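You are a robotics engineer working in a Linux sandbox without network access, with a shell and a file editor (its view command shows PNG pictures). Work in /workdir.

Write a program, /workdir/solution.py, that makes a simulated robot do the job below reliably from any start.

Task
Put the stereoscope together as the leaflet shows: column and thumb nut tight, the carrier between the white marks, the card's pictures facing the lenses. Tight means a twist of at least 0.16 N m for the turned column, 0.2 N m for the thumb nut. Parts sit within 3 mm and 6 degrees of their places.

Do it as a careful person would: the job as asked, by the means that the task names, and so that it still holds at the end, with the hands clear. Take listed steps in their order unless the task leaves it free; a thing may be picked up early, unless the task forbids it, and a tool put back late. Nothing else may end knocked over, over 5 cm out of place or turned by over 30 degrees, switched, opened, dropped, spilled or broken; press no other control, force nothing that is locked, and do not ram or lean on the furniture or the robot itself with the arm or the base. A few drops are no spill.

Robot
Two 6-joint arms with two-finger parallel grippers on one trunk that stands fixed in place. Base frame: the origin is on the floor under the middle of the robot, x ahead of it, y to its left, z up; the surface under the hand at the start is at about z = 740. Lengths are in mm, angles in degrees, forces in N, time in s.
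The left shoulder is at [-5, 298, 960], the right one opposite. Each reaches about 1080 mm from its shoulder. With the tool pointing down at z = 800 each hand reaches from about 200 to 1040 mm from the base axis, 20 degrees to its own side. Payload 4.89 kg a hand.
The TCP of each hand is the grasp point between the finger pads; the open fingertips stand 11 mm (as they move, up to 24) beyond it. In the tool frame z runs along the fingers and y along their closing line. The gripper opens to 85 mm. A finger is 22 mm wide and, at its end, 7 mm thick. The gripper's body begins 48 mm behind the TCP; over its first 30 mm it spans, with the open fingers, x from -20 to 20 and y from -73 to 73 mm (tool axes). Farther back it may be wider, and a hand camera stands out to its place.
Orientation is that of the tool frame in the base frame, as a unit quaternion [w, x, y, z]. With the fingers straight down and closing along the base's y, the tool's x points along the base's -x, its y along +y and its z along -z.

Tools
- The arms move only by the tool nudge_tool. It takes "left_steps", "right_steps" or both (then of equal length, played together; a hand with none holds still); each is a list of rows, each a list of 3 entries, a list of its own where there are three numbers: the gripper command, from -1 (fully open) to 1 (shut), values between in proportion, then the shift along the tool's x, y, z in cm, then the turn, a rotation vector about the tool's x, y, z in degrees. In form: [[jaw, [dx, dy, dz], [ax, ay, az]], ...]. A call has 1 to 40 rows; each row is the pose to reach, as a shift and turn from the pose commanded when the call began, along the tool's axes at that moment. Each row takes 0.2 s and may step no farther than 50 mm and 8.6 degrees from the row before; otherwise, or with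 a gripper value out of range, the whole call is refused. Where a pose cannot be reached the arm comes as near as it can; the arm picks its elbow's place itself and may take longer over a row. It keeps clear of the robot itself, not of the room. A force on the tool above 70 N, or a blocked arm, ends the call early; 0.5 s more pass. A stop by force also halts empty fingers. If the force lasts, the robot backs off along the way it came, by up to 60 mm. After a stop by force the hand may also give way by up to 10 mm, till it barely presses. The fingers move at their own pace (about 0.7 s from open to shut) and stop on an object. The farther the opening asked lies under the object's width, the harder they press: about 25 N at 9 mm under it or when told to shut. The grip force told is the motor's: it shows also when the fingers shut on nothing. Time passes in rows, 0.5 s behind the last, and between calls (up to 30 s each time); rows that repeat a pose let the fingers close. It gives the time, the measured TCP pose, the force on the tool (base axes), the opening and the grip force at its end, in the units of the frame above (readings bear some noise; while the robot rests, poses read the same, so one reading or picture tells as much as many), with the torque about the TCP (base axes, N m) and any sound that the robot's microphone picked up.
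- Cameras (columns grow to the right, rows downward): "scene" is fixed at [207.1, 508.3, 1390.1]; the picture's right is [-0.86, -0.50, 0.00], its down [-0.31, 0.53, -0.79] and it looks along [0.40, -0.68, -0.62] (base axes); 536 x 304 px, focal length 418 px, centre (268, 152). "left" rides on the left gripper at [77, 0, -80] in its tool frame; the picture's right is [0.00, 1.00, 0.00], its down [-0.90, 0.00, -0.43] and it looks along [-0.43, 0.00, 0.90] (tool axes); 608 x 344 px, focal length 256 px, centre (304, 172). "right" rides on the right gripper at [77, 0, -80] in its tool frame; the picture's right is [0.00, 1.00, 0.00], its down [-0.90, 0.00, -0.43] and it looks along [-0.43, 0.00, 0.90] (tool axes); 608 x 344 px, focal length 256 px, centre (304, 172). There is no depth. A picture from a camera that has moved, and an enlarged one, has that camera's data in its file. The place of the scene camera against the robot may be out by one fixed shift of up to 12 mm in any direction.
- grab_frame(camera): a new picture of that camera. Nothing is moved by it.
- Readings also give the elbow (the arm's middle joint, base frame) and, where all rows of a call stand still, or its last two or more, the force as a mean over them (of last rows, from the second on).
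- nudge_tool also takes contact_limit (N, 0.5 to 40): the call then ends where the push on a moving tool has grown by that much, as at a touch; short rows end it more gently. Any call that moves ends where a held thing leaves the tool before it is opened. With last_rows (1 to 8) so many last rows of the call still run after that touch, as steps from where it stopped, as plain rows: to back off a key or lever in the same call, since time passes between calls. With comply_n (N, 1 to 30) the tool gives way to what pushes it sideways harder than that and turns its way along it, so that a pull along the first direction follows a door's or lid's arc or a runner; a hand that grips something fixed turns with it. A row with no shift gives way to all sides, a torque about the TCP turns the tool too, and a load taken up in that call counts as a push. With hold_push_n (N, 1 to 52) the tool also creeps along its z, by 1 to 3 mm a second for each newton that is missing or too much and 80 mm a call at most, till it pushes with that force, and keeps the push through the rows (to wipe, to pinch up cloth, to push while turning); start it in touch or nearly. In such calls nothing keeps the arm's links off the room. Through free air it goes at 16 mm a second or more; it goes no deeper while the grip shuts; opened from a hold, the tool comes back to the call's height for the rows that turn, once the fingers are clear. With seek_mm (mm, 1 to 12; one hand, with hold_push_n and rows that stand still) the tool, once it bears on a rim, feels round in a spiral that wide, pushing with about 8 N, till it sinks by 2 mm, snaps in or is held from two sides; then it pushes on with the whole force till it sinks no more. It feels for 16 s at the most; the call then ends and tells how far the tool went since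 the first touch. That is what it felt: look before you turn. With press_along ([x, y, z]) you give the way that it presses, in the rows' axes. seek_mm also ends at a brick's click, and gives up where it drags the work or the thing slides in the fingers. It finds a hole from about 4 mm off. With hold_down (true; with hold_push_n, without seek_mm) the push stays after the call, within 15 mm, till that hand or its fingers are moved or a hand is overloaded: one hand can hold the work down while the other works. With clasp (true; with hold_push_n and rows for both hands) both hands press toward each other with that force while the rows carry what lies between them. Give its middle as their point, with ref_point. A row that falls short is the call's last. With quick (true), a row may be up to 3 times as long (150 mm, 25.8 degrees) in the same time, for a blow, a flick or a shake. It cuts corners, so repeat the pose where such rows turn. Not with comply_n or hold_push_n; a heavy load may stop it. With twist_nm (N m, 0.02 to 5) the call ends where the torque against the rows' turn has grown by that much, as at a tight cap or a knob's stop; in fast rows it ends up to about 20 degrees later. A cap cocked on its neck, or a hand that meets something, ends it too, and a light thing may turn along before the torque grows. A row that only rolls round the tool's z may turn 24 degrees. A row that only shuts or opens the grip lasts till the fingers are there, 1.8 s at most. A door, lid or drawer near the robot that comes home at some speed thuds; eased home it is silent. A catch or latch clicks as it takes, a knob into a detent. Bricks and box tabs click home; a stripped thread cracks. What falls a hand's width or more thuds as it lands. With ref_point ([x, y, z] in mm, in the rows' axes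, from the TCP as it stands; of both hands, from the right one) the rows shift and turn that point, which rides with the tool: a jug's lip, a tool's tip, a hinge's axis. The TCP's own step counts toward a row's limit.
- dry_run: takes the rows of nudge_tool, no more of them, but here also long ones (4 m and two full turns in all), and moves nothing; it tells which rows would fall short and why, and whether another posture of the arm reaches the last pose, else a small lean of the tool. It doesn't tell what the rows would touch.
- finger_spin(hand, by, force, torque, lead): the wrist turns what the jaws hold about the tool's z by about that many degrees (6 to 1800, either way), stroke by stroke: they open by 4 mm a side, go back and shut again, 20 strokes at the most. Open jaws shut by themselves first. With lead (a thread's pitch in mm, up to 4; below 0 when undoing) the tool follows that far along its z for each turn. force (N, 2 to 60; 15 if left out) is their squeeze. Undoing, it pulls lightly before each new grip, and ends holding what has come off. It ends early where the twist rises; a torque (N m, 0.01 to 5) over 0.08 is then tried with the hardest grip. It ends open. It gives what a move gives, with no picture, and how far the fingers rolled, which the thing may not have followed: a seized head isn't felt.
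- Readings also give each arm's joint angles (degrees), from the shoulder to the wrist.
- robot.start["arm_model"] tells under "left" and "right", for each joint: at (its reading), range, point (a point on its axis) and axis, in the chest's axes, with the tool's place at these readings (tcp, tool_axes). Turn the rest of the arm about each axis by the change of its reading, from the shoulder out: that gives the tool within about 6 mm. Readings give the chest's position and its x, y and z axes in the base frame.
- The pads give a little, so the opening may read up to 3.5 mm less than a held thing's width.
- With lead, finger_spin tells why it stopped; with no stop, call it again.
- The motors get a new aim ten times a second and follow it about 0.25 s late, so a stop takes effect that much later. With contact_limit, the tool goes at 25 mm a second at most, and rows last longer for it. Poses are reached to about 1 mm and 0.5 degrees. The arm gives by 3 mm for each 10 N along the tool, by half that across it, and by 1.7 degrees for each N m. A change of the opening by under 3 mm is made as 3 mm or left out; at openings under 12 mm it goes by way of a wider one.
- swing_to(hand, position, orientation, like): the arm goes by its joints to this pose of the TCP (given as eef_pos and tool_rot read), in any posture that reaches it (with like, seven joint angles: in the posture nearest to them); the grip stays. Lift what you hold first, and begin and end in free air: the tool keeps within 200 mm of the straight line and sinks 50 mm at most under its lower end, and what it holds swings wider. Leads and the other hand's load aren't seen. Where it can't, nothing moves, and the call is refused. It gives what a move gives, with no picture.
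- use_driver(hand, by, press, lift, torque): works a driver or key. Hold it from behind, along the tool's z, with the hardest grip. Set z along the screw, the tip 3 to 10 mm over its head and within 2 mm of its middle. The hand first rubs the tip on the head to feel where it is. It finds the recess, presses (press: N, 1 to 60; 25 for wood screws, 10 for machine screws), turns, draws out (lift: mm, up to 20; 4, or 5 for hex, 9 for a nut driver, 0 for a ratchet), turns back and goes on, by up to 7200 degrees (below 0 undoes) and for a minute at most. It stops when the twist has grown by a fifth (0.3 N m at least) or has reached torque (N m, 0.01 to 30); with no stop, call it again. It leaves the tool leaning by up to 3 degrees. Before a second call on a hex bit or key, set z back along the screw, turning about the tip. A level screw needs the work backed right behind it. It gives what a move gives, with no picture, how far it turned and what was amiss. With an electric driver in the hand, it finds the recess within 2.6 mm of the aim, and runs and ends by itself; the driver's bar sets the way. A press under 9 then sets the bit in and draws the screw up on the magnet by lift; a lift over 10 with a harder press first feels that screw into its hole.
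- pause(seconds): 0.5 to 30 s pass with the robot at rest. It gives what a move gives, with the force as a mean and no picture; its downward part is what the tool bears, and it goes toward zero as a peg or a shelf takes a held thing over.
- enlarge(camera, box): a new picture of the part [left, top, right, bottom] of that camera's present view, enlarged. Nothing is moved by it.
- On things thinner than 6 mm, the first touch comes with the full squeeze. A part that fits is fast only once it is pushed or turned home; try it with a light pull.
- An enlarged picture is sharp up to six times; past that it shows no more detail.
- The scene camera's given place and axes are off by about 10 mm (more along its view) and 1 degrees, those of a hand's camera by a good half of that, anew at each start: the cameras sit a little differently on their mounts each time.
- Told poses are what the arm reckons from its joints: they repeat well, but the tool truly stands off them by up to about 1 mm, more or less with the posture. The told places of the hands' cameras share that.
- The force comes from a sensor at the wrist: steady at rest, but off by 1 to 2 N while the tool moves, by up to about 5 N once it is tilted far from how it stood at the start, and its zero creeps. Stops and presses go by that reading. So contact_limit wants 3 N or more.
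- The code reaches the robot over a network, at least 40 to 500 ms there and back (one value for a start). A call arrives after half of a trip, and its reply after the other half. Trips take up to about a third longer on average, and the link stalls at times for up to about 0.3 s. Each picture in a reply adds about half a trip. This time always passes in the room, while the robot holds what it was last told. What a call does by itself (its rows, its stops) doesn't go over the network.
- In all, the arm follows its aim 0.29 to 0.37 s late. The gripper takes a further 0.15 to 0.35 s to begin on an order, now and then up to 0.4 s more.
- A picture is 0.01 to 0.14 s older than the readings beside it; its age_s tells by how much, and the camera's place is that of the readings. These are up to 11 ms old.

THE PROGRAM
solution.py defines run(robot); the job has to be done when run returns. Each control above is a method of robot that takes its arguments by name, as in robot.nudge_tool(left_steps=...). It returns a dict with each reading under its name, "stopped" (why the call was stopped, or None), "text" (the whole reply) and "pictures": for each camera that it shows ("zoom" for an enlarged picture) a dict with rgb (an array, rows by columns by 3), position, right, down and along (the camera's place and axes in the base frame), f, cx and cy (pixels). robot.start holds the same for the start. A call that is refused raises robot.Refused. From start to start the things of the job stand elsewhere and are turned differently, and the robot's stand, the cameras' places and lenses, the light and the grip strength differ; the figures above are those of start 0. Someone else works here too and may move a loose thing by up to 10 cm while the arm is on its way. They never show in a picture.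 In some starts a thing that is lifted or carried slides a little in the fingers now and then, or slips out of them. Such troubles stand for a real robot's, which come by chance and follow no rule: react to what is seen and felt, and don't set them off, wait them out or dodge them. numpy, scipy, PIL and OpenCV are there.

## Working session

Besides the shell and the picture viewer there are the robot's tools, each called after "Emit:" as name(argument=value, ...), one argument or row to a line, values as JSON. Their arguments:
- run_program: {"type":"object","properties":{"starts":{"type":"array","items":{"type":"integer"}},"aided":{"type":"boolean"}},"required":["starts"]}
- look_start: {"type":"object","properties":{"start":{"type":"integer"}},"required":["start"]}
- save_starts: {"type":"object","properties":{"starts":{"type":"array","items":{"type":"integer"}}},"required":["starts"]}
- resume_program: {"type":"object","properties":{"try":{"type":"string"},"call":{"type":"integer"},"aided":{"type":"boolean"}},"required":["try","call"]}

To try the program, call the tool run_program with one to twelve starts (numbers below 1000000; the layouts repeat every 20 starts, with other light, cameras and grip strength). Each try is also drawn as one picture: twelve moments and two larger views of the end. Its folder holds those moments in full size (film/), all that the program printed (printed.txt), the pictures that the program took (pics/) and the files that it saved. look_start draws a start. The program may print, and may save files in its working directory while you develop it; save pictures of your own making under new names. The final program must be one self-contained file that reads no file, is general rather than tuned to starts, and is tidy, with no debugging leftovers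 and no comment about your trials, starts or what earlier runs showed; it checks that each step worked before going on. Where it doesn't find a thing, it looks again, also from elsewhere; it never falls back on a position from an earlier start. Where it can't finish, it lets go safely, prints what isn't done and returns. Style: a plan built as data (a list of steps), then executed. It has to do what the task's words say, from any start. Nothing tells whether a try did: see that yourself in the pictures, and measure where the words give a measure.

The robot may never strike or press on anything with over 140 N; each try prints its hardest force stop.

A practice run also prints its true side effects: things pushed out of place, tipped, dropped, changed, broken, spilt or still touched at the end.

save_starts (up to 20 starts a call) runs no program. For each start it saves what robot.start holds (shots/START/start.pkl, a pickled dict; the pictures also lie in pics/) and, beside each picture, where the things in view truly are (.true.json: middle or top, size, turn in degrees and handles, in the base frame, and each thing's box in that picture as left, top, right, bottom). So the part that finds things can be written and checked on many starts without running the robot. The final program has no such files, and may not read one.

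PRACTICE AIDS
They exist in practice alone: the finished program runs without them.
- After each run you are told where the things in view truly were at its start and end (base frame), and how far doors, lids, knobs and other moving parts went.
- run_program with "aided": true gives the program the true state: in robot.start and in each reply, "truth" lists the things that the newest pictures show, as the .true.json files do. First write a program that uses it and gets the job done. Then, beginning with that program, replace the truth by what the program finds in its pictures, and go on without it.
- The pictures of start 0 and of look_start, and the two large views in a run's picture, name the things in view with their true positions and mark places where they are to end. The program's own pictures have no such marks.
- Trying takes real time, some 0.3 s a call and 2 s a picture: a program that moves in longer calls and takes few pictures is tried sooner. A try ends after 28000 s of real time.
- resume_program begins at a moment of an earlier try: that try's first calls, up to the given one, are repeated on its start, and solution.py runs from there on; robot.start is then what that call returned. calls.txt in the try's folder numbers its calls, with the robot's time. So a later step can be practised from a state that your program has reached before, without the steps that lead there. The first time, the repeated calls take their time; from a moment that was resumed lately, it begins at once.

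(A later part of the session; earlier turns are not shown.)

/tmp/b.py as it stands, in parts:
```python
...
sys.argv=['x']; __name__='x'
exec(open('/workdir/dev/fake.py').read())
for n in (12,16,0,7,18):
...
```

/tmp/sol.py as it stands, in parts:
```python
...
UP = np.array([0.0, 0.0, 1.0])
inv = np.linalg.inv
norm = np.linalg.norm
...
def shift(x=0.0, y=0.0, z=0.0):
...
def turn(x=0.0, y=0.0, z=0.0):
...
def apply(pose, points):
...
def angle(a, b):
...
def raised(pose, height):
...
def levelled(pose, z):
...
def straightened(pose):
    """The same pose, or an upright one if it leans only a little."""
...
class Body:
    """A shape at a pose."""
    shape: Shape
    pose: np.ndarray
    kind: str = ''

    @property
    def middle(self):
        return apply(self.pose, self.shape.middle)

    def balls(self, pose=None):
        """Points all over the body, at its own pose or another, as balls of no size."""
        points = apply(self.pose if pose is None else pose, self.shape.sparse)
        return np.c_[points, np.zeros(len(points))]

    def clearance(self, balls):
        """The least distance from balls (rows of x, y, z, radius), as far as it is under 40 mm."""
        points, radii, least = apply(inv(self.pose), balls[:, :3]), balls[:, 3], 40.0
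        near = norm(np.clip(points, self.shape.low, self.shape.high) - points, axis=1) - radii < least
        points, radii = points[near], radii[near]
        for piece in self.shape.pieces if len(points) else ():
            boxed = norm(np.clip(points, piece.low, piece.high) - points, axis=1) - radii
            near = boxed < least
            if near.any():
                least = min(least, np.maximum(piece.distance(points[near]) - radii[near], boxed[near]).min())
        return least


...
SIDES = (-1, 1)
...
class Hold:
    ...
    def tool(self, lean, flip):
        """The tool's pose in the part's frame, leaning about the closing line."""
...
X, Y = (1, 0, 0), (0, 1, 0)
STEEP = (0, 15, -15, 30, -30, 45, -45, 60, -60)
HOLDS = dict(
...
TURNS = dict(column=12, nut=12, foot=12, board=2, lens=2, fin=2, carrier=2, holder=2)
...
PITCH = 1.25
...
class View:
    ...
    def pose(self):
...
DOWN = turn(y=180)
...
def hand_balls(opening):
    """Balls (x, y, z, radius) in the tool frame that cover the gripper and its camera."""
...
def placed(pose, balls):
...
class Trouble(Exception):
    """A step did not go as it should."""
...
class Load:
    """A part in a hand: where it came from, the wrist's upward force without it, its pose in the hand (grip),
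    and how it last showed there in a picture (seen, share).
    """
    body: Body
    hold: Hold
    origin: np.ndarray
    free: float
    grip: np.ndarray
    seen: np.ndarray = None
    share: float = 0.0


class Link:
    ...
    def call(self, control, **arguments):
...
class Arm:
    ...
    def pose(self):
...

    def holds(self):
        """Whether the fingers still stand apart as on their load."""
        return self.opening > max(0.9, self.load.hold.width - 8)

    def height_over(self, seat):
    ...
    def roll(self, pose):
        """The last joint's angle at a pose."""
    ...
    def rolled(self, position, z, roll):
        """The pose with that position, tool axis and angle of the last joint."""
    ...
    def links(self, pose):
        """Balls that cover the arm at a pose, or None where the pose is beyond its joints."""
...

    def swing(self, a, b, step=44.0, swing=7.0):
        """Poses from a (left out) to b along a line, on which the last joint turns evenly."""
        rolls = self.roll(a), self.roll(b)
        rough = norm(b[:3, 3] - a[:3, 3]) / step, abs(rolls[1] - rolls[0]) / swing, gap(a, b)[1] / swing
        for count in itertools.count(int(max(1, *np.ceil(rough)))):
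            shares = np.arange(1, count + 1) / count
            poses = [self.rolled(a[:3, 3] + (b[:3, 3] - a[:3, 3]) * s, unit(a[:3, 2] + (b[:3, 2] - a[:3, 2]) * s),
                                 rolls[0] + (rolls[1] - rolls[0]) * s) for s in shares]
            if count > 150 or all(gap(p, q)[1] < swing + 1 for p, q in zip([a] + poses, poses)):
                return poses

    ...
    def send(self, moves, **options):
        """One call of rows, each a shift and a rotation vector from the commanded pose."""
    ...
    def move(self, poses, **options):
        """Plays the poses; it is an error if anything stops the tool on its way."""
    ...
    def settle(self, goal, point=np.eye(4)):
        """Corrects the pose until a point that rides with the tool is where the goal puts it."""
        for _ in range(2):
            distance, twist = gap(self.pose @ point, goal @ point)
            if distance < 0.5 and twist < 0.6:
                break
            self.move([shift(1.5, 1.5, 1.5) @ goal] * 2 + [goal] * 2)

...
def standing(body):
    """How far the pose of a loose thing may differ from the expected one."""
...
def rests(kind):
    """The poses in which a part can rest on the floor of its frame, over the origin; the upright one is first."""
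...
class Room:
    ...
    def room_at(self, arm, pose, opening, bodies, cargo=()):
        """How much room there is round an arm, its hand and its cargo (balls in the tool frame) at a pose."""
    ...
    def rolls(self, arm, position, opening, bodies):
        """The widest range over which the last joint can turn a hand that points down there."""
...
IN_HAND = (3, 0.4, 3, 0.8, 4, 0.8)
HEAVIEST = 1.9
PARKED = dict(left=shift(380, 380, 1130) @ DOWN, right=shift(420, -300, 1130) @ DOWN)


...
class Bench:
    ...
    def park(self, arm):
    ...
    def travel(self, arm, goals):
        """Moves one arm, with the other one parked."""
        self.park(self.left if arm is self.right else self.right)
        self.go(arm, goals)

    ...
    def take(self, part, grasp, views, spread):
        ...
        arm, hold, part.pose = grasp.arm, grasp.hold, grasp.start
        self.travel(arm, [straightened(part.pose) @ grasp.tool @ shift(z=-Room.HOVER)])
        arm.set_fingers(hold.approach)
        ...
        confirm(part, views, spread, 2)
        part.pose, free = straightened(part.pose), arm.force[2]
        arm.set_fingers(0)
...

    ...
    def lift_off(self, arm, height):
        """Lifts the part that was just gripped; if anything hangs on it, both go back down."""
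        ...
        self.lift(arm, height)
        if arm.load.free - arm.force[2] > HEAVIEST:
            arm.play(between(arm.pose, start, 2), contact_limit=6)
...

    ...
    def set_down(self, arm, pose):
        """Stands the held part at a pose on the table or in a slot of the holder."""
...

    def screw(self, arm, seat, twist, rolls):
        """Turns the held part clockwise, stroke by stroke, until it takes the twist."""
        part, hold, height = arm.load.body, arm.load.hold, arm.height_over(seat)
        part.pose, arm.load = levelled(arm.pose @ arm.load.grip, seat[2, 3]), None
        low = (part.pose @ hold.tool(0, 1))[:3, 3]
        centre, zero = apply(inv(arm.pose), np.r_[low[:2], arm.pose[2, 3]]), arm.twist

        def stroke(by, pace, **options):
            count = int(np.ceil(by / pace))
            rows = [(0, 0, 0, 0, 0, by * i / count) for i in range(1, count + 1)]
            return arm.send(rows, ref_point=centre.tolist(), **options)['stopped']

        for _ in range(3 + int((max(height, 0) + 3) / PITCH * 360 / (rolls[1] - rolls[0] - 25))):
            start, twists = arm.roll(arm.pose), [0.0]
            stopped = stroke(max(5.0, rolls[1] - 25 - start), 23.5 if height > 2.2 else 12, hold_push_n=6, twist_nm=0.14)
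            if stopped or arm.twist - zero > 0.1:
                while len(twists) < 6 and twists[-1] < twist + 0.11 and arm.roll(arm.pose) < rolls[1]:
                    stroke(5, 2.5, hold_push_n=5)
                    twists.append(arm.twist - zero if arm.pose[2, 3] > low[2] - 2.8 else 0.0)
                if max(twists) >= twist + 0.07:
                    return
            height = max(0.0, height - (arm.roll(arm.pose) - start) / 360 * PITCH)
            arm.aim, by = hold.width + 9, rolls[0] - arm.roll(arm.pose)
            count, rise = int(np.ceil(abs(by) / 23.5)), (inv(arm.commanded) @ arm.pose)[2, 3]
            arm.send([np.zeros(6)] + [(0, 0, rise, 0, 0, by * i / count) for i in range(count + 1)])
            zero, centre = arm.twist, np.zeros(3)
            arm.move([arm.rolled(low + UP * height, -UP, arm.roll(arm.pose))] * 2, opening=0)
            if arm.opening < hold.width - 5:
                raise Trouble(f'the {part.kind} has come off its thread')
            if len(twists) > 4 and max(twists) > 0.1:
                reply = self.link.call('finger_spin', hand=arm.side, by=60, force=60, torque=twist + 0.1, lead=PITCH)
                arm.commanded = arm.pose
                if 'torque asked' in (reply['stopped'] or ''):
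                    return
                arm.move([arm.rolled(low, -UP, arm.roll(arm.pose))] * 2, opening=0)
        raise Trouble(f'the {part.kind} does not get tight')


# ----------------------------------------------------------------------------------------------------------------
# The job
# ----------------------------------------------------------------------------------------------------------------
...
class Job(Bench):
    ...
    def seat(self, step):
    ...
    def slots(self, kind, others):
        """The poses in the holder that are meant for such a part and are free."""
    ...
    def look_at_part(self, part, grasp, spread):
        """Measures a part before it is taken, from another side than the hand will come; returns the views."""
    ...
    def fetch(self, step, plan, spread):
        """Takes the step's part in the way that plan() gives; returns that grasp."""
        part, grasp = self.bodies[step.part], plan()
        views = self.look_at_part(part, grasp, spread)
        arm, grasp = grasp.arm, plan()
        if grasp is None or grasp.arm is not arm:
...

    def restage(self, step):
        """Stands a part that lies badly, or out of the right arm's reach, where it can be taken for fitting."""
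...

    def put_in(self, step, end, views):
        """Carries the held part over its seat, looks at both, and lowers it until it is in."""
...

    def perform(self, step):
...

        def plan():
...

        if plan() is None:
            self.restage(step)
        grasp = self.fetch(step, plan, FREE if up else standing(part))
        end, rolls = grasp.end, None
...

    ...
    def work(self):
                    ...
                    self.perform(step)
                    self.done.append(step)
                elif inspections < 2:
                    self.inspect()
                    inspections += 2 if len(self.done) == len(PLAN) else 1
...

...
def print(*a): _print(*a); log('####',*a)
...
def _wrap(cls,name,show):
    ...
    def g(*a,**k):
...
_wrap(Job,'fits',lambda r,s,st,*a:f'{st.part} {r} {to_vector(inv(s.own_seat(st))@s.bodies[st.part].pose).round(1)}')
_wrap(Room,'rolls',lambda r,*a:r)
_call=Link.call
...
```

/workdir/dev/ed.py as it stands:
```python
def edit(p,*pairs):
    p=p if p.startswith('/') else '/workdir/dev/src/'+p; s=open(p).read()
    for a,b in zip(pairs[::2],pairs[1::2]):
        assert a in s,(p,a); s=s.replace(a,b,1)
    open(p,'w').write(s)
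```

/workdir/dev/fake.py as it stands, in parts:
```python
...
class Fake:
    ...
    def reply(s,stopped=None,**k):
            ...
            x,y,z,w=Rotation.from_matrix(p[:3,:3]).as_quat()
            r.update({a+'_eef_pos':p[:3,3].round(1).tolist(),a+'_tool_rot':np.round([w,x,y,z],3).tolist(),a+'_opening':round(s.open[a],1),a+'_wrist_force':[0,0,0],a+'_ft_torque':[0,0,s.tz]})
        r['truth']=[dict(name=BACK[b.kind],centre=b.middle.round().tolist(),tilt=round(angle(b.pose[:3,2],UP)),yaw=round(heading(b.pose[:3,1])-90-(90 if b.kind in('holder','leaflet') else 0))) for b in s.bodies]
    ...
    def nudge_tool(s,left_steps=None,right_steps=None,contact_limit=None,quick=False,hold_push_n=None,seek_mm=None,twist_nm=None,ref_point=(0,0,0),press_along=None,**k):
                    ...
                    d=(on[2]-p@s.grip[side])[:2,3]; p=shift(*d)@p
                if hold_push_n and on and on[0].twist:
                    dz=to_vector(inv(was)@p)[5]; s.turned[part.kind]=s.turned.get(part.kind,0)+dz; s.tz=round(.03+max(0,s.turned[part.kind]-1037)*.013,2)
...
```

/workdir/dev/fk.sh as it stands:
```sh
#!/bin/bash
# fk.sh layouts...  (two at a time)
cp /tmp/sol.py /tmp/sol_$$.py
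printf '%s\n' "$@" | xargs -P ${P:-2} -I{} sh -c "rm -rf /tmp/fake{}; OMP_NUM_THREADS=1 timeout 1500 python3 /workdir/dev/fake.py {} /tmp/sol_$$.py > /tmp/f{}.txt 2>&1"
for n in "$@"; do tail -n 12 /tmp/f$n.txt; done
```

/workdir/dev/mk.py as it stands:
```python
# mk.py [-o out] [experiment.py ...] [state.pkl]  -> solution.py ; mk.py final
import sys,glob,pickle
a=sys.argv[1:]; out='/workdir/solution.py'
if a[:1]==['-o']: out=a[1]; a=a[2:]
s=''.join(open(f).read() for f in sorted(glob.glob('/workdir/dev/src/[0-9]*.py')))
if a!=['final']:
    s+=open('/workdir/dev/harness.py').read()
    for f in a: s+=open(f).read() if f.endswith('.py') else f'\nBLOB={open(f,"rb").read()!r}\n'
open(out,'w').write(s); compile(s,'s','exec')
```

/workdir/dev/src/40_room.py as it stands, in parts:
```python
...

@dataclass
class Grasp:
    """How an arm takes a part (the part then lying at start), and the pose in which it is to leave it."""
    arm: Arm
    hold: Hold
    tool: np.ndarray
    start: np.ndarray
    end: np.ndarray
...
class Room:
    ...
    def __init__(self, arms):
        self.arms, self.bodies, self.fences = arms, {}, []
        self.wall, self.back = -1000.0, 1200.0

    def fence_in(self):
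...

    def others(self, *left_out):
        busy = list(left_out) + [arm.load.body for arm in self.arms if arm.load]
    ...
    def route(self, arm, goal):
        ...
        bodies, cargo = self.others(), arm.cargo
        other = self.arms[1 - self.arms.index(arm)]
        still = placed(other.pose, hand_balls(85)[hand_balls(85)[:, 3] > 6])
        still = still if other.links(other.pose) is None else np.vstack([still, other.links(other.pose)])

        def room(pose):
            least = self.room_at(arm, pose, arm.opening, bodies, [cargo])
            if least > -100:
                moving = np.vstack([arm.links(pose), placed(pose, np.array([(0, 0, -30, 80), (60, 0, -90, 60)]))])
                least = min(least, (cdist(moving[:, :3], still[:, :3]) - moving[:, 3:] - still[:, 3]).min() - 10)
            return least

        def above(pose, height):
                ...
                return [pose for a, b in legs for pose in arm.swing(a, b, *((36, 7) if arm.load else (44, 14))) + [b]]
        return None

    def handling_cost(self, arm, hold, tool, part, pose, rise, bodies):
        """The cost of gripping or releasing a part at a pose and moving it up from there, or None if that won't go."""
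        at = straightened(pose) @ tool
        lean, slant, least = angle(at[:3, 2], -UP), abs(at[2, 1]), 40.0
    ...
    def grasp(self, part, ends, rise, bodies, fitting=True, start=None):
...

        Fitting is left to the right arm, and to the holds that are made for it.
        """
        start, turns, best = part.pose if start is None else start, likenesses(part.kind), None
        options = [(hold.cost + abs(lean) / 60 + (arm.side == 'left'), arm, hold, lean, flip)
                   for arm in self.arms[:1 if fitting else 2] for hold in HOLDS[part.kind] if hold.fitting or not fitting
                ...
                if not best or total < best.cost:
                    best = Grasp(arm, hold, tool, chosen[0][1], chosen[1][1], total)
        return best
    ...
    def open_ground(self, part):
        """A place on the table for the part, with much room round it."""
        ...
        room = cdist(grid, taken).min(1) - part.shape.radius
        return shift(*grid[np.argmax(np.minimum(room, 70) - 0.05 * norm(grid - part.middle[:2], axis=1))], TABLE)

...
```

```bash
cd /workdir; python3 - <<'E'
exec(open('dev/ed.py').read())
s=open('dev/src/50_bench.py').read()
i=s.index("    def screw(self")
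s=s[:i]+'''    def screw(self, arm, seat, twist, rolls):
        """Turns the held part clockwise, stroke by stroke, until it takes the twist and a margin.

        The margin is cut each time that the fingers slip round the part first.
        """
        part, hold, height = arm.load.body, arm.load.hold, arm.height_over(seat)
        part.pose, arm.load = levelled(arm.pose @ arm.load.grip, seat[2, 3]), None
        low = (part.pose @ hold.tool(0, 1))[:3, 3]
        centre, zero = apply(inv(arm.pose), np.r_[low[:2], arm.pose[2, 3]]), arm.twist
        margins, most = [0.07, 0.06, 0.04, 0.02], 0.0

        def stroke(by, pace, **options):
            count = int(np.ceil(by / pace))
            rows = [(0, 0, 0, 0, 0, by * i / count) for i in range(1, count + 1)]
            return arm.send(rows, ref_point=centre.tolist(), **options)['stopped']

        for _ in range(5 + int((max(height, 0) + 3) / PITCH * 360 / (rolls[1] - rolls[0] - 25))):
            start = arm.roll(arm.pose)
            snug = most > 0.12 or stroke(max(5.0, rolls[1] - 25 - start), 23.5 if height > 2.2 else 12,
                                         hold_push_n=6, twist_nm=0.14) or arm.twist - zero > 0.1
            for _ in range(min(20, int((rolls[1] - arm.roll(arm.pose)) / 3))) if snug else ():
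                stroke(3, 3)
                most = max(most, arm.twist - zero)
                if most >= twist + margins[0]:
                    return
            margins = margins[1:] if most > 0.12 else margins
            if not margins:
                break
            height = max(0.0, height - (arm.roll(arm.pose) - start) / 360 * PITCH)
            arm.aim, by = hold.width + 9, rolls[0] - arm.roll(arm.pose)
            count, rise = int(np.ceil(abs(by) / 23.5)), (inv(arm.commanded) @ arm.pose)[2, 3]
            arm.send([np.zeros(6)] + [(0, 0, rise, 0, 0, by * i / count) for i in range(count + 1)])
            zero, centre = arm.twist, np.zeros(3)
            arm.move([arm.rolled(low + UP * height, -UP, arm.roll(arm.pose))] * 2, opening=0)
            if arm.opening < hold.width - 5:
                raise Trouble(f'the {part.kind} has come off its thread')
        raise Trouble(f'the {part.kind} does not get tight')


'''
open('dev/src/50_bench.py','w').write(s)
edit('25_hand.py','''    @property
    def force(self):
        return np.array(self.link.readings[self.side + '_wrist_force'])

''','','''    def holds(self):''','''    def weigh(self):
        """The downward force on the tool at rest."""
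        return -self.link.call('pause', seconds=0.8)[self.side + '_mean force'][2]

    def holds(self):''',"the wrist's upward force without it","what the tool bore without it")
edit('50_bench.py',"part.pose, free = straightened(part.pose), arm.force[2]","part.pose, free = straightened(part.pose), arm.weigh()",
"arm.load.free - arm.force[2] > HEAVIEST","arm.weigh() - arm.load.free > HEAVIEST","HEAVIEST = 1.9","HEAVIEST = 2.3")
edit('/workdir/dev/fake.py',"a+'_wrist_force':[0,0,0],","a+'_wrist_force':[0,0,0],a+'_mean force':[0,0,0],")
edit('/workdir/dev/harness.py',"_wrap(Room,'rolls'","_wrap(Arm,'weigh',lambda r,*a:r)\n_wrap(Room,'rolls'")
E
python3 dev/mk.py -o /tmp/sol.py; ls /tmp/fake12 /tmp/fake16 | grep state; python3 /tmp/b.py
```

```text
state_022_column.pkl
state_028_trouble.pkl
state_047_column.pkl
state_053_trouble.pkl
state_072_column.pkl
state_078_trouble.pkl
state_097_column.pkl
state_103_trouble.pkl
state_122_column.pkl
state_128_trouble.pkl
state_022_column.pkl
state_028_trouble.pkl
state_048_column.pkl
state_054_trouble.pkl
state_074_column.pkl
state_080_trouble.pkl
state_100_column.pkl
state_106_trouble.pkl
state_126_column.pkl
state_132_trouble.pkl
12 [ 658. -346.  757.] axis [ 0.94 -0.33 -0.04] foot [ 478. -221.  759.]
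 ground [ 440. -386.  740.]
   right 45 [] [np.float64(0.8), np.float64(0.8), np.float64(0.8), np.float64(0.9)]
   right -45 [] [np.float64(1.4), np.float64(1.2), np.float64(1.0)]
   right 60 [] [np.float64(1.0), np.float64(1.0), np.float64(1.0), np.float64(1.1)]
   right -60 [np.float64(0.9)] []
   left 45 [] [np.float64(0.9), np.float64(1.1), np.float64(1.3), np.float64(1.4), np.float64(1.1)]
   left -45 [] [np.float64(0.8), np.float64(1.1), np.float64(0.9), np.float64(0.8), np.float64(0.8), np.float64(0.8)]
   left 60 [] [np.float64(1.3), np.float64(1.6), np.float64(1.6), np.float64(1.4)]
   left -60 [] []
16 [ 540. -332.  756.] axis [ 0.8  -0.6  -0.04] foot [ 524. -159.  759.]
 ground [440.  25. 740.]
   right 45 [] [np.float64(0.8), np.float64(0.8), np.float64(0.8), np.float64(0.8), np.float64(0.8), np.float64(1.0), np.float64(1.2), np.float64(1.1), np.float64(0.9), np.float64(0.8)]
   right -45 [] [np.float64(0.8), np.float64(0.9), np.float64(1.0), np.float64(1.2), np.float64(1.4), np.float64(1.3), np.float64(1.1), np.float64(0.9)]
   right 60 [] [np.float64(1.0), np.float64(1.0), np.float64(1.1), np.float64(1.2), np.float64(1.3), np.float64(1.1), np.float64(1.0)]
   right -60 [] []
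   left 45 [] [np.float64(0.8), np.float64(0.8), np.float64(0.9), np.float64(1.0), np.float64(1.0), np.float64(0.8), np.float64(0.8), np.float64(0.8), np.float64(0.8)]
   left -45 [] [np.float64(0.9), np.float64(1.1), np.float64(1.3), np.float64(1.4), np.float64(1.4), np.float64(0.9)]
   left 60 [] [np.float64(1.0), np.float64(1.2), np.float64(1.1), np.float64(1.0), np.float64(1.0), np.float64(1.0)]
   left -60 [] []
0 [ 522. -286.  756.] axis [-0.82 -0.57 -0.04] foot [ 546. -131.  759.]
 ground [ 440. -295.  740.]
   right 45 [] [np.float64(0.8), np.float64(0.8), np.float64(0.8), np.float64(0.8), np.float64(1.0)]
   right -45 [] [np.float64(1.4), np.float64(1.3), np.float64(1.1), np.float64(0.9)]
   right 60 [] [np.float64(1.0), np.float64(1.0), np.float64(1.0), np.float64(1.0), np.float64(1.2)]
   right -60 [] []
   left 45 [np.float64(1.5)] [np.float64(0.8), np.float64(1.0), np.float64(1.3), np.float64(1.4), np.float64(1.1), np.float64(0.9)]
   left -45 [np.float64(1.4)] [np.float64(0.8), np.float64(1.0), np.float64(1.1), np.float64(0.9), np.float64(0.8), np.float64(0.8), np.float64(0.8)]
   left 60 [np.float64(1.1)] [np.float64(1.1), np.float64(1.3), np.float64(1.4), np.float64(1.1)]
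   left -60 [np.float64(1.1)] []
7 [ 613. -291.  757.] axis [ 1.   -0.02 -0.03] foot [ 467. -174.  759.]
 ground [ 660. -175.  740.]
   right 45 [] [np.float64(0.8), np.float64(0.8), np.float64(0.8), np.float64(0.8), np.float64(1.0), np.float64(1.2), np.float64(1.1), np.float64(0.8), np.float64(0.8)]
   right -45 [np.float64(1.2)] [np.float64(0.8), np.float64(1.3), np.float64(1.4), np.float64(1.3), np.float64(1.1), np.float64(0.9), np.float64(0.8)]
   right 60 [] [np.float64(1.0), np.float64(1.2), np.float64(1.0)]
   right -60 [np.float64(0.9)] []
   left 45 [] [np.float64(0.9), np.float64(1.1), np.float64(1.4), np.float64(1.3), np.float64(1.0)]
   left -45 [] [np.float64(0.8), np.float64(0.9), np.float64(1.0), np.float64(0.8), np.float64(0.8), np.float64(0.8)]
   left 60 [] [np.float64(1.1), np.float64(1.5), np.float64(1.3)]
   left -60 [] []
18 [ 565. -194.  757.] axis [ 0.19 -0.98 -0.04] foot [ 698. -171.  760.]
 ground [ 500. -195.  740.]
   right 45 [] [np.float64(0.8), np.float64(0.8), np.float64(0.8), np.float64(0.8), np.float64(0.9), np.float64(1.2), np.float64(0.8)]
   right -45 [] [np.float64(1.4), np.float64(1.3), np.float64(1.2), np.float64(1.0), np.float64(0.8)]
   right 60 [np.float64(1.1)] [np.float64(1.0), np.float64(1.0), np.float64(1.0), np.float64(1.0), np.float64(1.1), np.float64(1.0)]
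   right -60 [np.float64(1.0)] []
   left 45 [] [np.float64(0.8), np.float64(1.0), np.float64(1.2), np.float64(1.4), np.float64(1.4), np.float64(1.2), np.float64(1.0), np.float64(0.8)]
   left -45 [] [np.float64(0.8), np.float64(0.9), np.float64(1.1), np.float64(1.2), np.float64(1.0), np.float64(0.8), np.float64(0.8), np.float64(0.8)]
   left 60 [] [np.float64(1.0), np.float64(1.2), np.float64(1.5), np.float64(1.5), np.float64(1.2)]
   left -60 [] []
```

```bash
cd /workdir; python3 - <<'E'
exec(open('dev/ed.py').read())
s=open('dev/src/60_job.py').read()
i=s.index("    def restage(self"); j=s.index("    def put_in(self")
s=s[:i]+'''    def stages(self, step):
        """Poses to which the step's part can be brought now, and from which it takes the fewest moves to its seat."""
        part, others = self.bodies[step.part], self.room.others(self.bodies[step.part])
        ground = self.room.open_ground(part)
        upright, *lying = ([ground @ turn(z=yaw) @ rest for yaw in range(0, 360, 30)] for rest in rests(part.kind))
        places = self.slots(part.kind, others) or upright[:max(1, 12 // TURNS.get(part.kind, 1))]
        places = [p for p in places if self.room.grasp(part, [self.seat(step)], step.rise, others, start=p)]
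        if self.room.grasp(part, places, 30, others, fitting=False) is None:
            places = [p for p in sum(lying, []) if self.room.grasp(part, places, 30, others, fitting=False, start=p)]
        return places

    def restage(self, step):
        """Moves a part that lies badly, or out of the right arm's reach, toward where it can be taken for fitting."""
        part, places = self.bodies[step.part], self.stages(step)
        grasp = self.fetch(step, lambda: self.room.grasp(part, places, 30, self.room.others(part), fitting=False),
                           standing(part))
        self.lift_off(grasp.arm, 30)
        self.set_down(grasp.arm, grasp.end)
        part.pose = grasp.end

'''+s[j:]
open('dev/src/60_job.py','w').write(s)
edit('60_job.py','''        views = self.look_at_part(part, grasp, spread)
''','''        if grasp is None:
            raise Trouble(f'there is no way to take the {part.kind}')
        views = self.look_at_part(part, grasp, spread)
''','''        if plan() is None:
            self.restage(step)
''','''        for _ in range(2):
            if plan() is None:
                self.restage(step)
''')
edit('15_parts.py',"STEEP = (0, 15, -15, 30, -30, 45, -45, 60, -60)","STEEP = (0,) + tuple(side * lean for lean in (15, 30, 45, 52, 60, 75, 90) for side in SIDES)")
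edit('40_room.py',"0.05 * norm(grid - part.middle[:2], axis=1)","0.08 * norm(grid - (570, -150), axis=1)")
E
python3 dev/mk.py -o /tmp/sol.py; time dev/fk.sh 12 16 0 7
```

```text
nut: the nut does not get tight
The stereoscope is put together.
FAKE END 12 placed 10 sim 970 calls 535 pics 135 cpu 133 []
nut: the nut does not get tight
The stereoscope is put together.
FAKE END 16 placed 10 sim 988 calls 545 pics 137 cpu 136 []
column: there is no free way for the left arm
column: there is no free way for the left arm
column: there is no free way for the left arm
column: there is no free way for the left arm
column: there is no free way for the left arm
Not done: column, rail, nut, hood, board, lens 1, lens 2, fin, carrier, card
FAKE END 0 placed 0 sim 271 calls 146 pics 66 cpu 98 []
nut: the nut does not get tight
The stereoscope is put together.
FAKE END 7 placed 10 sim 954 calls 529 pics 135 cpu 143 []
real	4m41.688s
user	8m15.598s
sys	0m1.624s
```

```bash
cd /workdir; grep -n -B75 "does not get tight" /tmp/fake12/log.txt | cut -c1-170 | head -100; grep -n -B14 -m1 "no free way" /tmp/fake0/log.txt | cut -c1-200
```

```text
247-    call218 t=421.6 r  {} pos=[478.1, -221.1, 899.3] F=[0, 0, 0] T=0.2 o=25.5  
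248-    call219 t=422.8 r  {} pos=[478.1, -221.1, 899.3] F=[0, 0, 0] T=0.2 o=25.5  
249-    call220 t=424.0 r  {} pos=[478.0, -221.1, 899.3] F=[0, 0, 0] T=0.2 o=25.5  
250-    call221 t=425.2 r  {} pos=[478.0, -221.1, 899.3] F=[0, 0, 0] T=0.2 o=25.5  
251-    call222 t=426.4 r  {} pos=[478.0, -221.1, 899.3] F=[0, 0, 0] T=0.2 o=25.5  
252-    call223 t=427.6 r  {} pos=[478.0, -221.1, 899.3] F=[0, 0, 0] T=0.2 o=25.5  
253-    call224 t=428.8 r  {} pos=[478.0, -221.1, 899.3] F=[0, 0, 0] T=0.2 o=25.5  
254-    call225 t=430.0 r  {} pos=[478.0, -221.1, 899.3] F=[0, 0, 0] T=0.2 o=25.5  
255-    call226 t=431.2 r  {} pos=[478.0, -221.1, 899.3] F=[0, 0, 0] T=0.2 o=25.5  
256-    call227 t=435.6 r  {} pos=[478.1, -221.2, 899.4] F=[0, 0, 0] T=0 o=35.5  
257-    call228 t=438.0 r  {} pos=[477.9, -221.0, 899.3] F=[0, 0, 0] T=0 o=25.5  
258-    call229 t=439.2 r  {} pos=[477.9, -221.0, 899.3] F=[0, 0, 0] T=0 o=25.5  
259-    call230 t=440.4 r  {} pos=[477.9, -221.0, 899.3] F=[0, 0, 0] T=0 o=25.5  
260-    call231 t=441.6 r  {} pos=[477.9, -221.0, 899.3] F=[0, 0, 0] T=0 o=25.5  
261-    call232 t=442.8 r  {} pos=[477.9, -221.0, 899.3] F=[0, 0, 0] T=0 o=25.5  
262-    call233 t=444.0 r  {} pos=[477.9, -221.0, 899.3] F=[0, 0, 0] T=0 o=25.5  
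263-    call234 t=445.2 r  {} pos=[477.9, -221.0, 899.3] F=[0, 0, 0] T=0 o=25.5  
264-    call235 t=446.4 r  {} pos=[477.9, -221.0, 899.3] F=[0, 0, 0] T=0 o=25.5  
265-    call236 t=447.6 r  {} pos=[477.9, -221.0, 899.3] F=[0, 0, 0] T=0 o=25.5  
266-    call237 t=448.8 r  {} pos=[477.9, -221.0, 899.3] F=[0, 0, 0] T=0 o=25.5  
267-    call238 t=450.0 r  {} pos=[477.9, -221.0, 899.3] F=[0, 0, 0] T=0 o=25.5  
268-    call239 t=451.2 r  {} pos=[477.9, -221.0, 899.3] F=[0, 0, 0] T=0 o=25.5  
269-    call240 t=452.4 r  {} pos=[477.9, -221.0, 899.3] F=[0, 0, 0] T=0 o=25.5  
270-    call241 t=453.6 r  {} pos=[477.9, -221.0, 899.3] F=[0, 0, 0] T=0 o=25.5  
271-    call242 t=454.8 r  {} pos=[477.9, -221.0, 899.3] F=[0, 0, 0] T=0 o=25.5  
272-    call243 t=456.0 r  {} pos=[477.9, -221.0, 899.3] F=[0, 0, 0] T=0 o=25.5  
273-    call244 t=457.2 r  {} pos=[477.9, -221.0, 899.3] F=[0, 0, 0] T=0 o=25.5  
274-    call245 t=458.4 r  {} pos=[477.9, -221.0, 899.3] F=[0, 0, 0] T=0 o=25.5  
275-    call246 t=459.6 r  {} pos=[478.0, -221.0, 899.3] F=[0, 0, 0] T=0 o=25.5  
276-    call247 t=460.8 r  {} pos=[478.0, -220.9, 899.3] F=[0, 0, 0] T=0 o=25.5  
277-    call248 t=462.0 r  {} pos=[478.0, -220.9, 899.3] F=[0, 0, 0] T=0 o=25.5  
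278-    call249 t=465.0 r  {} pos=[477.8, -221.0, 899.1] F=[0, 0, 0] T=0 o=35.5  
279-    call250 t=467.4 r  {} pos=[478.0, -221.0, 899.3] F=[0, 0, 0] T=0 o=25.6  
280-    call251 t=468.6 r  {} pos=[478.0, -221.0, 899.3] F=[0, 0, 0] T=0 o=25.6  
281-    call252 t=469.8 r  {} pos=[478.0, -221.0, 899.3] F=[0, 0, 0] T=0 o=25.6  
282-    call253 t=471.0 r  {} pos=[478.0, -221.0, 899.3] F=[0, 0, 0] T=0 o=25.6  
283-    call254 t=472.2 r  {} pos=[478.0, -221.0, 899.3] F=[0, 0, 0] T=0 o=25.6  
284-    call255 t=473.4 r  {} pos=[478.0, -221.0, 899.3] F=[0, 0, 0] T=0 o=25.6  
285-    call256 t=474.6 r  {} pos=[478.0, -221.0, 899.3] F=[0, 0, 0] T=0 o=25.6  
286-    call257 t=475.8 r  {} pos=[478.0, -221.0, 899.3] F=[0, 0, 0] T=0 o=25.6  
287-    call258 t=477.0 r  {} pos=[478.0, -221.0, 899.3] F=[0, 0, 0] T=0 o=25.6  
288-    call259 t=478.2 r  {} pos=[478.0, -221.0, 899.3] F=[0, 0, 0] T=0 o=25.6  
289-    call260 t=479.4 r  {} pos=[478.0, -221.0, 899.3] F=[0, 0, 0] T=0 o=25.6  
290-    call261 t=480.6 r  {} pos=[478.0, -221.0, 899.3] F=[0, 0, 0] T=0 o=25.6  
291-    call262 t=481.8 r  {} pos=[478.0, -221.0, 899.3] F=[0, 0, 0] T=0 o=25.6  
292-    call263 t=483.0 r  {} pos=[478.0, -221.0, 899.3] F=[0, 0, 0] T=0 o=25.6  
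293-    call264 t=484.2 r  {} pos=[478.0, -221.0, 899.3] F=[0, 0, 0] T=0 o=25.6  
294-    call265 t=485.4 r  {} pos=[478.0, -221.0, 899.3] F=[0, 0, 0] T=0 o=25.6  
295-    call266 t=486.6 r  {} pos=[478.0, -221.0, 899.3] F=[0, 0, 0] T=0 o=25.6  
296-    call267 t=487.8 r  {} pos=[478.0, -221.0, 899.3] F=[0, 0, 0] T=0 o=25.6  
297-    call268 t=489.0 r  {} pos=[478.0, -221.0, 899.3] F=[0, 0, 0] T=0 o=25.6  
298-    call269 t=490.2 r  {} pos=[478.0, -221.0, 899.3] F=[0, 0, 0] T=0 o=25.6  
299-    call270 t=491.4 r  {} pos=[478.0, -221.0, 899.3] F=[0, 0, 0] T=0 o=25.6  
300-    call271 t=494.4 r  {} pos=[478.0, -221.2, 899.1] F=[0, 0, 0] T=0 o=35.5  
301-    call272 t=496.8 r  {} pos=[478.0, -221.0, 899.3] F=[0, 0, 0] T=0 o=25.6  
302-    call273 t=498.0 r  {} pos=[478.0, -221.0, 899.3] F=[0, 0, 0] T=0 o=25.6  
303-    call274 t=499.2 r  {} pos=[478.0, -221.0, 899.3] F=[0, 0, 0] T=0 o=25.6  
304-    call275 t=500.4 r  {} pos=[478.0, -221.0, 899.3] F=[0, 0, 0] T=0 o=25.6  
305-    call276 t=501.6 r  {} pos=[478.0, -221.0, 899.3] F=[0, 0, 0] T=0 o=25.6  
306-    call277 t=502.8 r  {} pos=[478.0, -221.0, 899.3] F=[0, 0, 0] T=0 o=25.6  
307-    call278 t=504.0 r  {} pos=[478.0, -221.0, 899.3] F=[0, 0, 0] T=0 o=25.6  
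308-    call279 t=505.2 r  {} pos=[478.0, -221.0, 899.3] F=[0, 0, 0] T=0 o=25.6  
309-    call280 t=506.4 r  {} pos=[478.0, -221.0, 899.3] F=[0, 0, 0] T=0 o=25.6  
310-    call281 t=507.6 r  {} pos=[478.0, -221.0, 899.3] F=[0, 0, 0] T=0 o=25.6  
311-    call282 t=508.8 r  {} pos=[478.0, -221.0, 899.3] F=[0, 0, 0] T=0 o=25.6  
312-    call283 t=510.0 r  {} pos=[478.0, -221.0, 899.3] F=[0, 0, 0] T=0 o=25.6  
313-    call284 t=511.2 r  {} pos=[478.0, -221.0, 899.3] F=[0, 0, 0] T=0 o=25.6  
314-    call285 t=512.4 r  {} pos=[478.0, -221.0, 899.3] F=[0, 0, 0] T=0 o=25.6  
315-    call286 t=513.6 r  {} pos=[478.0, -221.0, 899.3] F=[0, 0, 0] T=0 o=25.6  
316-    call287 t=514.8 r  {} pos=[478.0, -220.9, 899.3] F=[0, 0, 0] T=0 o=25.6  
317-    call288 t=516.0 r  {} pos=[478.0, -220.9, 899.3] F=[0, 0, 0] T=0 o=25.6  
318-    call289 t=517.2 r  {} pos=[478.0, -220.9, 899.3] F=[0, 0, 0] T=0 o=25.6  
319-    call290 t=518.4 r  {} pos=[478.0, -220.9, 899.3] F=[0, 0, 0] T=0 o=25.6  
320-    call291 t=519.6 r  {} pos=[478.0, -220.9, 899.3] F=[0, 0, 0] T=0 o=25.6  
321-    call292 t=520.8 r  {} pos=[478.0, -220.9, 899.3] F=[0, 0, 0] T=0 o=25.6  
322:#### nut: the nut does not get tight
29-  examine lens n=8 e=0.70 c=0.95 d=[ 0.2 -0.7  0.2  0.1  0.3 -0.3] at=[ 628.3 -440.9  745.8] yaw=-4.4 tilt=0.2 ERR=[-0.6  0.1 -0.2] T-4/0
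30-  survey: wall -575.0 mount [ 3.9   2.87 -2.02 -0.36 -0.19  0.01] cpu=20.5
31-===== column t 37.7 call 22
32-    call23 t=40.5 r  {'quick': True} pos=[534.3, -124.4, 868.8] F=[0, 0, 0] T=0 o=0.0  
33-    call25 t=43.8 r  {'quick': True} pos=[552.4, -119.5, 868.5] F=[0, 0, 0] T=0 o=0.0  
34-    call27 t=47.9 r  {'quick': True} pos=[534.2, -137.5, 868.6] F=[0, 0, 0] T=0 o=0.0  
35-  confirm#1 foot n=3 0.78 last=0.77 d=[ 0.1  0.   0.   0.   0.  -0.9] at=[ 546. -131.  740.] yaw=-16.9 tilt=0.0 ERR=[0. 0. 0.] T-17/0
36-    call29 t=51.4 r  {'quick': True} pos=[419.6, -300.4, 1129.3] F=[0, 0, 0] T=0 o=0.0  
37-    call30 t=53.8 l  {'quick': True} pos=[450.4, 189.6, 1099.9] F=[0, 0, 0] T=0 o=85.0  
38-    call31 t=56.0 l  {} pos=[450.6, 190.2, 1099.7] F=[0, 0, 0] T=0 o=70.0  
39-    call33 t=58.7 l  {} pos=[450.3, 189.7, 1099.6] F=[0, 0, 0] T=0 o=30.0  
40-  calibrate: left [ 0.36 -0.42  1.91  0.03 -0.16  0.1 ] [0.88, 0.9] cpu=6.8
41-    call35 t=63.0 l  {'quick': True} pos=[530.5, -265.3, 869.0] F=[0, 0, 0] T=0 o=30.0  
42-  examine#2 column n=1 e=0.89 c=0.91 d=[ 0.   0.  -0.1 -0.  -0.1 -0.1] at=[ 570.3 -252.1  758.6] yaw=-35.2 tilt=92.0 ERR=[0.  0.  0.5] T-145/92
43:#### column: there is no free way for the left arm
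```

```bash
cd /workdir; python3 - <<'E'
exec(open('dev/ed.py').read())
edit('/workdir/dev/fake.py',"if hold_push_n and on and on[0].twist:","if (hold_push_n or (h<.5 and norm(np.array(r[1]))==0)) and on and on[0].twist:")
E
cat > /tmp/c.py <<'E'
import sys,pickle,glob
sys.argv=['x']; __name__='x'
exec(open('/workdir/dev/fake.py').read())
import os; os.chdir('/tmp')
S={}; exec(open('/tmp/sol.py').read(),S); n=0
r=Fake(n); j=S['restore'](r,open(sorted(glob.glob(f'/tmp/fake{n}/state_*_trouble.pkl'))[0],'rb').read())
st=S['PLAN'][0]; c=j.bodies['column']; places=j.stages(st); g=j.room.grasp(c,places,30,j.room.others(c),fitting=False)
print(g.arm.side,g.cost,angle(g.tool[:3,2],-UP)); goal=g.start@g.tool@shift(z=-70); print(goal.round(2),g.arm.roll(goal))
for h in range(0,300,30):
    p=raised(goal,h); print(h,j.room.room_at(g.arm,p,30,j.room.others()))
j.link.readings['right_eef_pos']=[420,-300,1130]
other=j.right; still=np.vstack([placed(other.pose, hand_balls(85)[hand_balls(85)[:, 3] > 6]),other.links(other.pose)])
for h in range(0,300,30):
    p=raised(goal,h); L=g.arm.links(p)
    if L is not None:
        moving = np.vstack([L, placed(p, np.array([(0, 0, -30, 80), (60, 0, -90, 60)]))]); print(h,(cdist(moving[:, :3], still[:, :3]) - moving[:, 3:] - still[:, 3]).min() - 10)
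E
python3 /tmp/c.py
```

```text
left 4.876795967521684 45.00000000000001
[[   0.52    0.57    0.64  481.46]
 [   0.45   -0.82    0.36 -307.19]
 [   0.73    0.1    -0.68  814.98]
 [   0.      0.      0.      1.  ]] -78.70215540295511
0 25.179430865168563
30 37.0
60 37.0
90 37.0
120 37.0
150 37.0
180 37.0
210 37.0
240 37.0
270 37.0
0 90.83177446558483
30 75.59168124238462
60 50.969428355491345
90 21.850076545529404
120 -7.764590342180782
150 -36.61363113972172
180 -59.5777375978878
210 -53.4921108076421
240 -59.62183042568006
270 -59.28312306769088
```

```bash
cd /workdir; python3 - <<'E'
exec(open('dev/ed.py').read())
edit('40_room.py','''        other = self.arms[1 - self.arms.index(arm)]
        still = placed(other.pose, hand_balls(85)[hand_balls(85)[:, 3] > 6])
        still = still if other.links(other.pose) is None else np.vstack([still, other.links(other.pose)])

        def room(pose):
            least = self.room_at(arm, pose, arm.opening, bodies, [cargo])
            if least > -100:
                moving = np.vstack([arm.links(pose), placed(pose, np.array([(0, 0, -30, 80), (60, 0, -90, 60)]))])
                least = min(least, (cdist(moving[:, :3], still[:, :3]) - moving[:, 3:] - still[:, 3]).min() - 10)
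            return least
''','''        still = self.other(arm).bulk(self.other(arm).pose)

        def room(pose):
            return min(self.room_at(arm, pose, arm.opening, bodies, [cargo]), space(arm.bulk(pose), still))
''','''    def others(self, *left_out):''','''    def other(self, arm):
        return self.arms[1 - self.arms.index(arm)]

    def others(self, *left_out):''','''            return None
        for there, opening, near in''','''            return None
        parked = self.other(arm).bulk(PARKED[self.other(arm).side])
        if space(arm.bulk(raised(at @ shift(z=-self.HOVER), 170)), parked) < 15:
            return None
        for there, opening, near in''','''

@dataclass
class Grasp:''','''
PARKED = dict(left=shift(380, 380, 1130) @ DOWN, right=shift(380, -340, 1130) @ DOWN)


def space(a, b):
    """The least distance between two sets of balls."""
    return (cdist(a[:, :3], b[:, :3]) - a[:, 3:] - b[:, 3]).min()


@dataclass
class Grasp:''',
"options = [(hold.cost + abs(lean) / 60 + (arm.side == 'left'), arm, hold, lean, flip)","options = [(hold.cost + abs(lean) / 60 + (arm.side == 'left') + 0.3 * self.tried[arm, hold, lean], arm, hold, lean, flip)",
"Grasp(arm, hold, tool, chosen","Grasp(arm, hold, lean, tool, chosen","    hold: Hold\n    tool","    hold: Hold\n    lean: float\n    tool",
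"self.wall, self.back = -1000.0, 1200.0","self.wall, self.back = -1000.0, 1200.0\n        self.tried = collections.Counter()",
"Fitting is left to the right arm, and to the holds that are made for it.","Fitting is left to the right arm, and to the holds that are made for it. Ways that were tried count as worse.")
edit('25_hand.py','''    def swing(self''','''    def bulk(self, pose):
        """Large balls round the arm and its hand, which the other arm keeps out of."""
        hand, links = placed(pose, np.array([(0, 0, -30, 80), (60, 0, -90, 60), (0, 0, -150, 50)])), self.links(pose)
        return hand if links is None else np.vstack([hand, links])

    def swing(self''')
edit('50_bench.py',"PARKED = dict(left=shift(380, 380, 1130) @ DOWN, right=shift(420, -300, 1130) @ DOWN)\n","","self.park(self.left if arm is self.right else self.right)","self.park(self.room.other(arm))",
"        self.travel(arm, [straightened(part.pose)","        self.room.tried[arm, hold, grasp.lean] += 1\n        self.travel(arm, [straightened(part.pose)")
edit('60_job.py',"                    self.done.append(step)\n","                    self.done.append(step)\n                    self.room.tried.clear()\n")
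E
python3 dev/mk.py -o /tmp/sol.py; time dev/fk.sh 0 18 5 6
```

```text
column: the column cannot be taken as it lies
column: the column cannot be taken as it lies
column: the column cannot be taken as it lies
fin: the fin does not show on the rail
The stereoscope is put together.
FAKE END 0 placed 10 sim 1060 calls 550 pics 189 cpu 220 []
The stereoscope is put together.
FAKE END 18 placed 10 sim 719 calls 360 pics 116 cpu 140 []
fin: the fin does not show on the rail
The stereoscope is put together.
FAKE END 5 placed 10 sim 688 calls 353 pics 123 cpu 105 []
card: the card does not sit well
The stereoscope is put together.
FAKE END 6 placed 10 sim 780 calls 404 pics 142 cpu 122 []
real	5m44.218s
user	9m35.995s
sys	0m2.276s
```

```bash
cd /workdir; grep -n -B6 -m2 "cannot be taken" /tmp/fake0/log.txt | cut -c1-200;  grep -n -B14 -A3 -m1 "does not show" /tmp/fake5/log.txt | cut -c1-200; grep -n -B40 -m1 "does not sit" /tmp/fake6/log.txt | grep -v " call" | cut -c1-220
```

```text
55-    call46 t=83.1 r  {'contact_limit': 3.5} pos=[453.8, -303.1, 772.6] F=[0, 0, 0] T=0 o=30.9 the force on the tool changed by as much as was asked 
56-  lower: 0.3 [ 0.3 -0.1  0.  -0.1 -0.  -0.1] 
57-    call47 t=85.3 r  {} pos=[453.9, -302.9, 772.4] F=[0, 0, 0] T=0 o=46.0  
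58-    call48 t=87.5 r  {} pos=[456.1, -295.1, 841.9] F=[0, 0, 0] T=0 o=46.0  
59-    call49 t=90.7 r  {'quick': True} pos=[456.9, -293.7, 869.9] F=[0, 0, 0] T=0 o=46.0  
60-  examine#6 column n=1 e=0.89 c=0.90 d=[-0.1 -0.2 -0.   0.   0.1 -0.1] at=[ 487.8 -329.5  758.4] yaw=74.9 tilt=92.1 ERR=[-0.1 -0.1  0.3] T-216/92
61:#### column: the column cannot be taken as it lies
--
109-    call91 t=164.2 r  {'contact_limit': 3.5} pos=[451.0, -301.1, 771.6] F=[0, 0, 0] T=0 o=30.9 the force on the tool changed by as much as was asked 
110-  lower: 0.2 [ 0.2 -0.  -0.  -0.   0.  -0. ] 
111-    call92 t=166.4 r  {} pos=[450.8, -301.0, 771.6] F=[0, 0, 0] T=0 o=46.0  
112-    call93 t=168.6 r  {} pos=[437.8, -283.7, 837.9] F=[0, 0, 0] T=0 o=46.0  
113-    call94 t=171.8 r  {'quick': True} pos=[457.0, -294.2, 869.7] F=[0, 0, 0] T=0 o=46.0  
114-  examine#12 column n=1 e=0.89 c=0.92 d=[ 0.  -0.1 -0.  -0.   0.1 -0.2] at=[ 487.9 -329.5  758.5] yaw=75.2 tilt=92.1 ERR=[-0.  -0.1  0.3] T-216/92
115:#### column: the column cannot be taken as it lies
295-    call252 t=510.3 r  {'quick': False} pos=[651.3, -257.8, 985.1] F=[0, 0, 0] T=0 o=5.0  
296-  grip#61 fin share=0.61/0.57 change=[ 0. -0.  0. -0.  0.  0.] seen-grip=[-0.3 -0.   0.5 -0.  -0.3  0. ] TRUE-in-tool=[-3.6 -0.2 28. ] est=[-3.5  0.  27.8] T-180/0 est0/0
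297-    call254 t=512.8 r  {'quick': False, 'contact_limit': 6} pos=[651.2, -357.9, 959.9] F=[0, 0, 0] T=0 o=5.0  
298-  confirm#62 rail n=3 0.88 last=0.74 d=[ 0.  -0.   0.4  0.   0.1 -0. ] at=[ 696.7 -358.   861.1] yaw=0.1 tilt=0.3 ERR=[-0.2  0.   1. ] T0/0
299-    call256 t=515.3 r  {'contact_limit': 8} pos=[646.2, -357.9, 945.0] F=[0, 0, 0] T=0 o=5.0  
300-    call257 t=519.1 r  {'contact_limit': 3.5} pos=[646.4, -358.0, 930.1] F=[0, 0, 0] T=0 o=5.0 the force on the tool changed by as much as was asked 
301-  lower: 0.2 [ 0.1  0.1  0.2  0.   0.1 -0.1] 
302-    call258 t=521.3 r  {} pos=[646.3, -358.0, 929.9] F=[0, 0, 0] T=0 o=20.0  
303-    call259 t=523.5 r  {} pos=[660.7, -357.8, 998.3] F=[0, 0, 0] T=0 o=20.0  
304-  examine#63 fin n=1 e=0.12 c=0.91 d=[0.3 0.1 0.  0.  0.  0. ] at=[ 644.1 -358.   872. ] yaw=0.1 tilt=0.0 ERR=[0.1 0.  0. ] T-180/0
305-  examine#64 fin n=1 e=0.31 c=0.91 d=[1.6 6.  2.3 0.2 0.9 0.2] at=[ 645.5 -352.   874.5] yaw=0.2 tilt=1.0 ERR=[2.  5.9 2.5] T-180/0
306-    call261 t=525.6 r  {'quick': True} pos=[661.0, -357.7, 1011.4] F=[0, 0, 0] T=0 o=20.0  
307-  examine#65 fin n=2 e=0.13 c=0.91 d=[ 0.3  0.1  0.   0.   0.  -0.1] at=[ 644. -358.  872.] yaw=-0.0 tilt=0.0 ERR=[ 0. -0.  0.] T-180/0
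308-  examine#66 fin n=2 e=0.31 c=0.92 d=[-0.1 -6.4  0.6 -0.2  0.1 -0. ] at=[ 643.9 -364.4  872.8] yaw=-0.0 tilt=0.3 ERR=[-0.  -6.3  0.8] T-180/0
309:#### fin: the fin does not show on the rail
310-    call264 t=528.8 r  {} pos=[660.8, -357.4, 1011.6] F=[0, 0, 0] T=0 o=0.0  
311-    call265 t=531.8 r  {'quick': True} pos=[449.6, -149.8, 1100.6] F=[0, 0, 0] T=0 o=0.0  
312-    call267 t=534.7 r  {'quick': True} pos=[449.8, -350.1, 1100.2] F=[0, 0, 0] T=0 o=0.0  
372-  examine#77 carrier n=1 e=0.72 c=0.90 d=[ 0.1  0.1  0.7  0.1 -0.1  0. ] at=[ 765.1 -338.4  860.7] yaw=100.0 tilt=0.1 ERR=[ 0.2 -0.5  0.7] T-80/0
373-  examine#78 carrier n=1 e=0.72 c=0.89 d=[ 0.1  0.5  1.   0.3 -0.1 -0. ] at=[ 764.8 -338.5  861.2] yaw=100.0 tilt=0.3 ERR=[-0.  -0.5  1.2] T-80/0
374-  fits: carrier True [ 0.1  0.1  0.7  0.1 -0.1  0. ] 
378-  confirm#79 carrier n=2 0.77 last=0.78 d=[-0.2 -0.1  0.5 -0.   0.1 -0. ] at=[ 765.3 -338.6  860.5] yaw=100.0 tilt=0.1 ERR=[ 0.3 -0.6  0.5] T-80/0
380-  examine#80 card n=1 e=0.69 c=0.68 d=[   0.9   -0.4   -0.1    0.1   -0.5 -179.6] at=[ 849.2 -510.7  747.1] yaw=-176.0 tilt=1.4 ERR=[1.4 0.  1.6] T4/0
383-  confirm#81 card n=2 0.86 last=0.84 d=[ 2.3  0.2  0.   0.2 -1.2  0. ] at=[ 846.8 -511.1  747.1] yaw=-176.0 tilt=1.3 ERR=[-0.  -0.1  1.6] T4/0
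387-  confirm#82 card n=3 0.87 last=0.88 d=[ 0.1  0.  -0.  -0.  -0.   0. ] at=[ 846.7 -511.1  747.1] yaw=-176.0 tilt=1.2 ERR=[-0.1 -0.2  1.6] T4/0
389-  weigh: 0 
391-  take: right (0, -30, 78) reach 10 lean 12 cost 1.38 opening 1.9 share 0.71 TRUE-in-tool=[20.5 -0.  54.3] est=[21.9  0.  53. ] T4/0 est-176/0 
394-  weigh: 0 
396-  grip#83 card share=0.87/0.71 change=[-0.2 -1.9 -4.1 -1.3  0.5 -0. ] seen-grip=[ 0.3 -0.   0.1 -0.  -0.2 -0.1] TRUE-in-tool=[20.9 -0.4 54.2] est=[20.2  0.3 56.8] T-80/0 est100/1
398-  confirm#84 carrier n=3 0.75 last=0.67 d=[-0.  -0.1 -0.1 -0.1  0.  -0. ] at=[ 765.4 -338.6  860.4] yaw=100.0 tilt=0.2 ERR=[ 0.3 -0.6  0.4] T-80/0
401-  lower: -3.0 [-0.1 -0.8 -3.  -0.1  0.  -0. ] 
404-  examine#85 card n=1 e=0.84 c=0.67 d=[  0.4  -0.   -0.    0.    0.  179.9] at=[ 765.2 -338.1  884. ] yaw=-80.1 tilt=0.0 ERR=[ 0.2 -0.1  0.5] T-80/0
405-  examine#86 card n=1 e=0.85 c=0.70 d=[  0.2  -0.2  -1.    0.3   0.4 179.9] at=[ 766.3 -338.3  879.9] yaw=-80.1 tilt=0.4 ERR=[ 1.  -0.2 -3.6] T-80/0
408-  examine#87 card n=2 e=0.73 c=0.88 d=[  0.2   0.3   0.4  -0.1  -0.2 180. ] at=[ 765.  -338.5  884.4] yaw=-80.0 tilt=0.2 ERR=[ 0.1 -0.5  0.9] T-80/0
409-  examine#88 card n=2 e=0.75 c=0.86 d=[  0.2   1.4   3.5  -0.2  -0.8 179.9] at=[ 764.7 -338.6  884.5] yaw=-80.1 tilt=0.4 ERR=[ 0.  -0.6  1. ] T-80/0
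410-  fits: card False [  0.2   0.3   0.4  -0.1  -0.2 180. ] 
411:#### card: the card does not sit well
```

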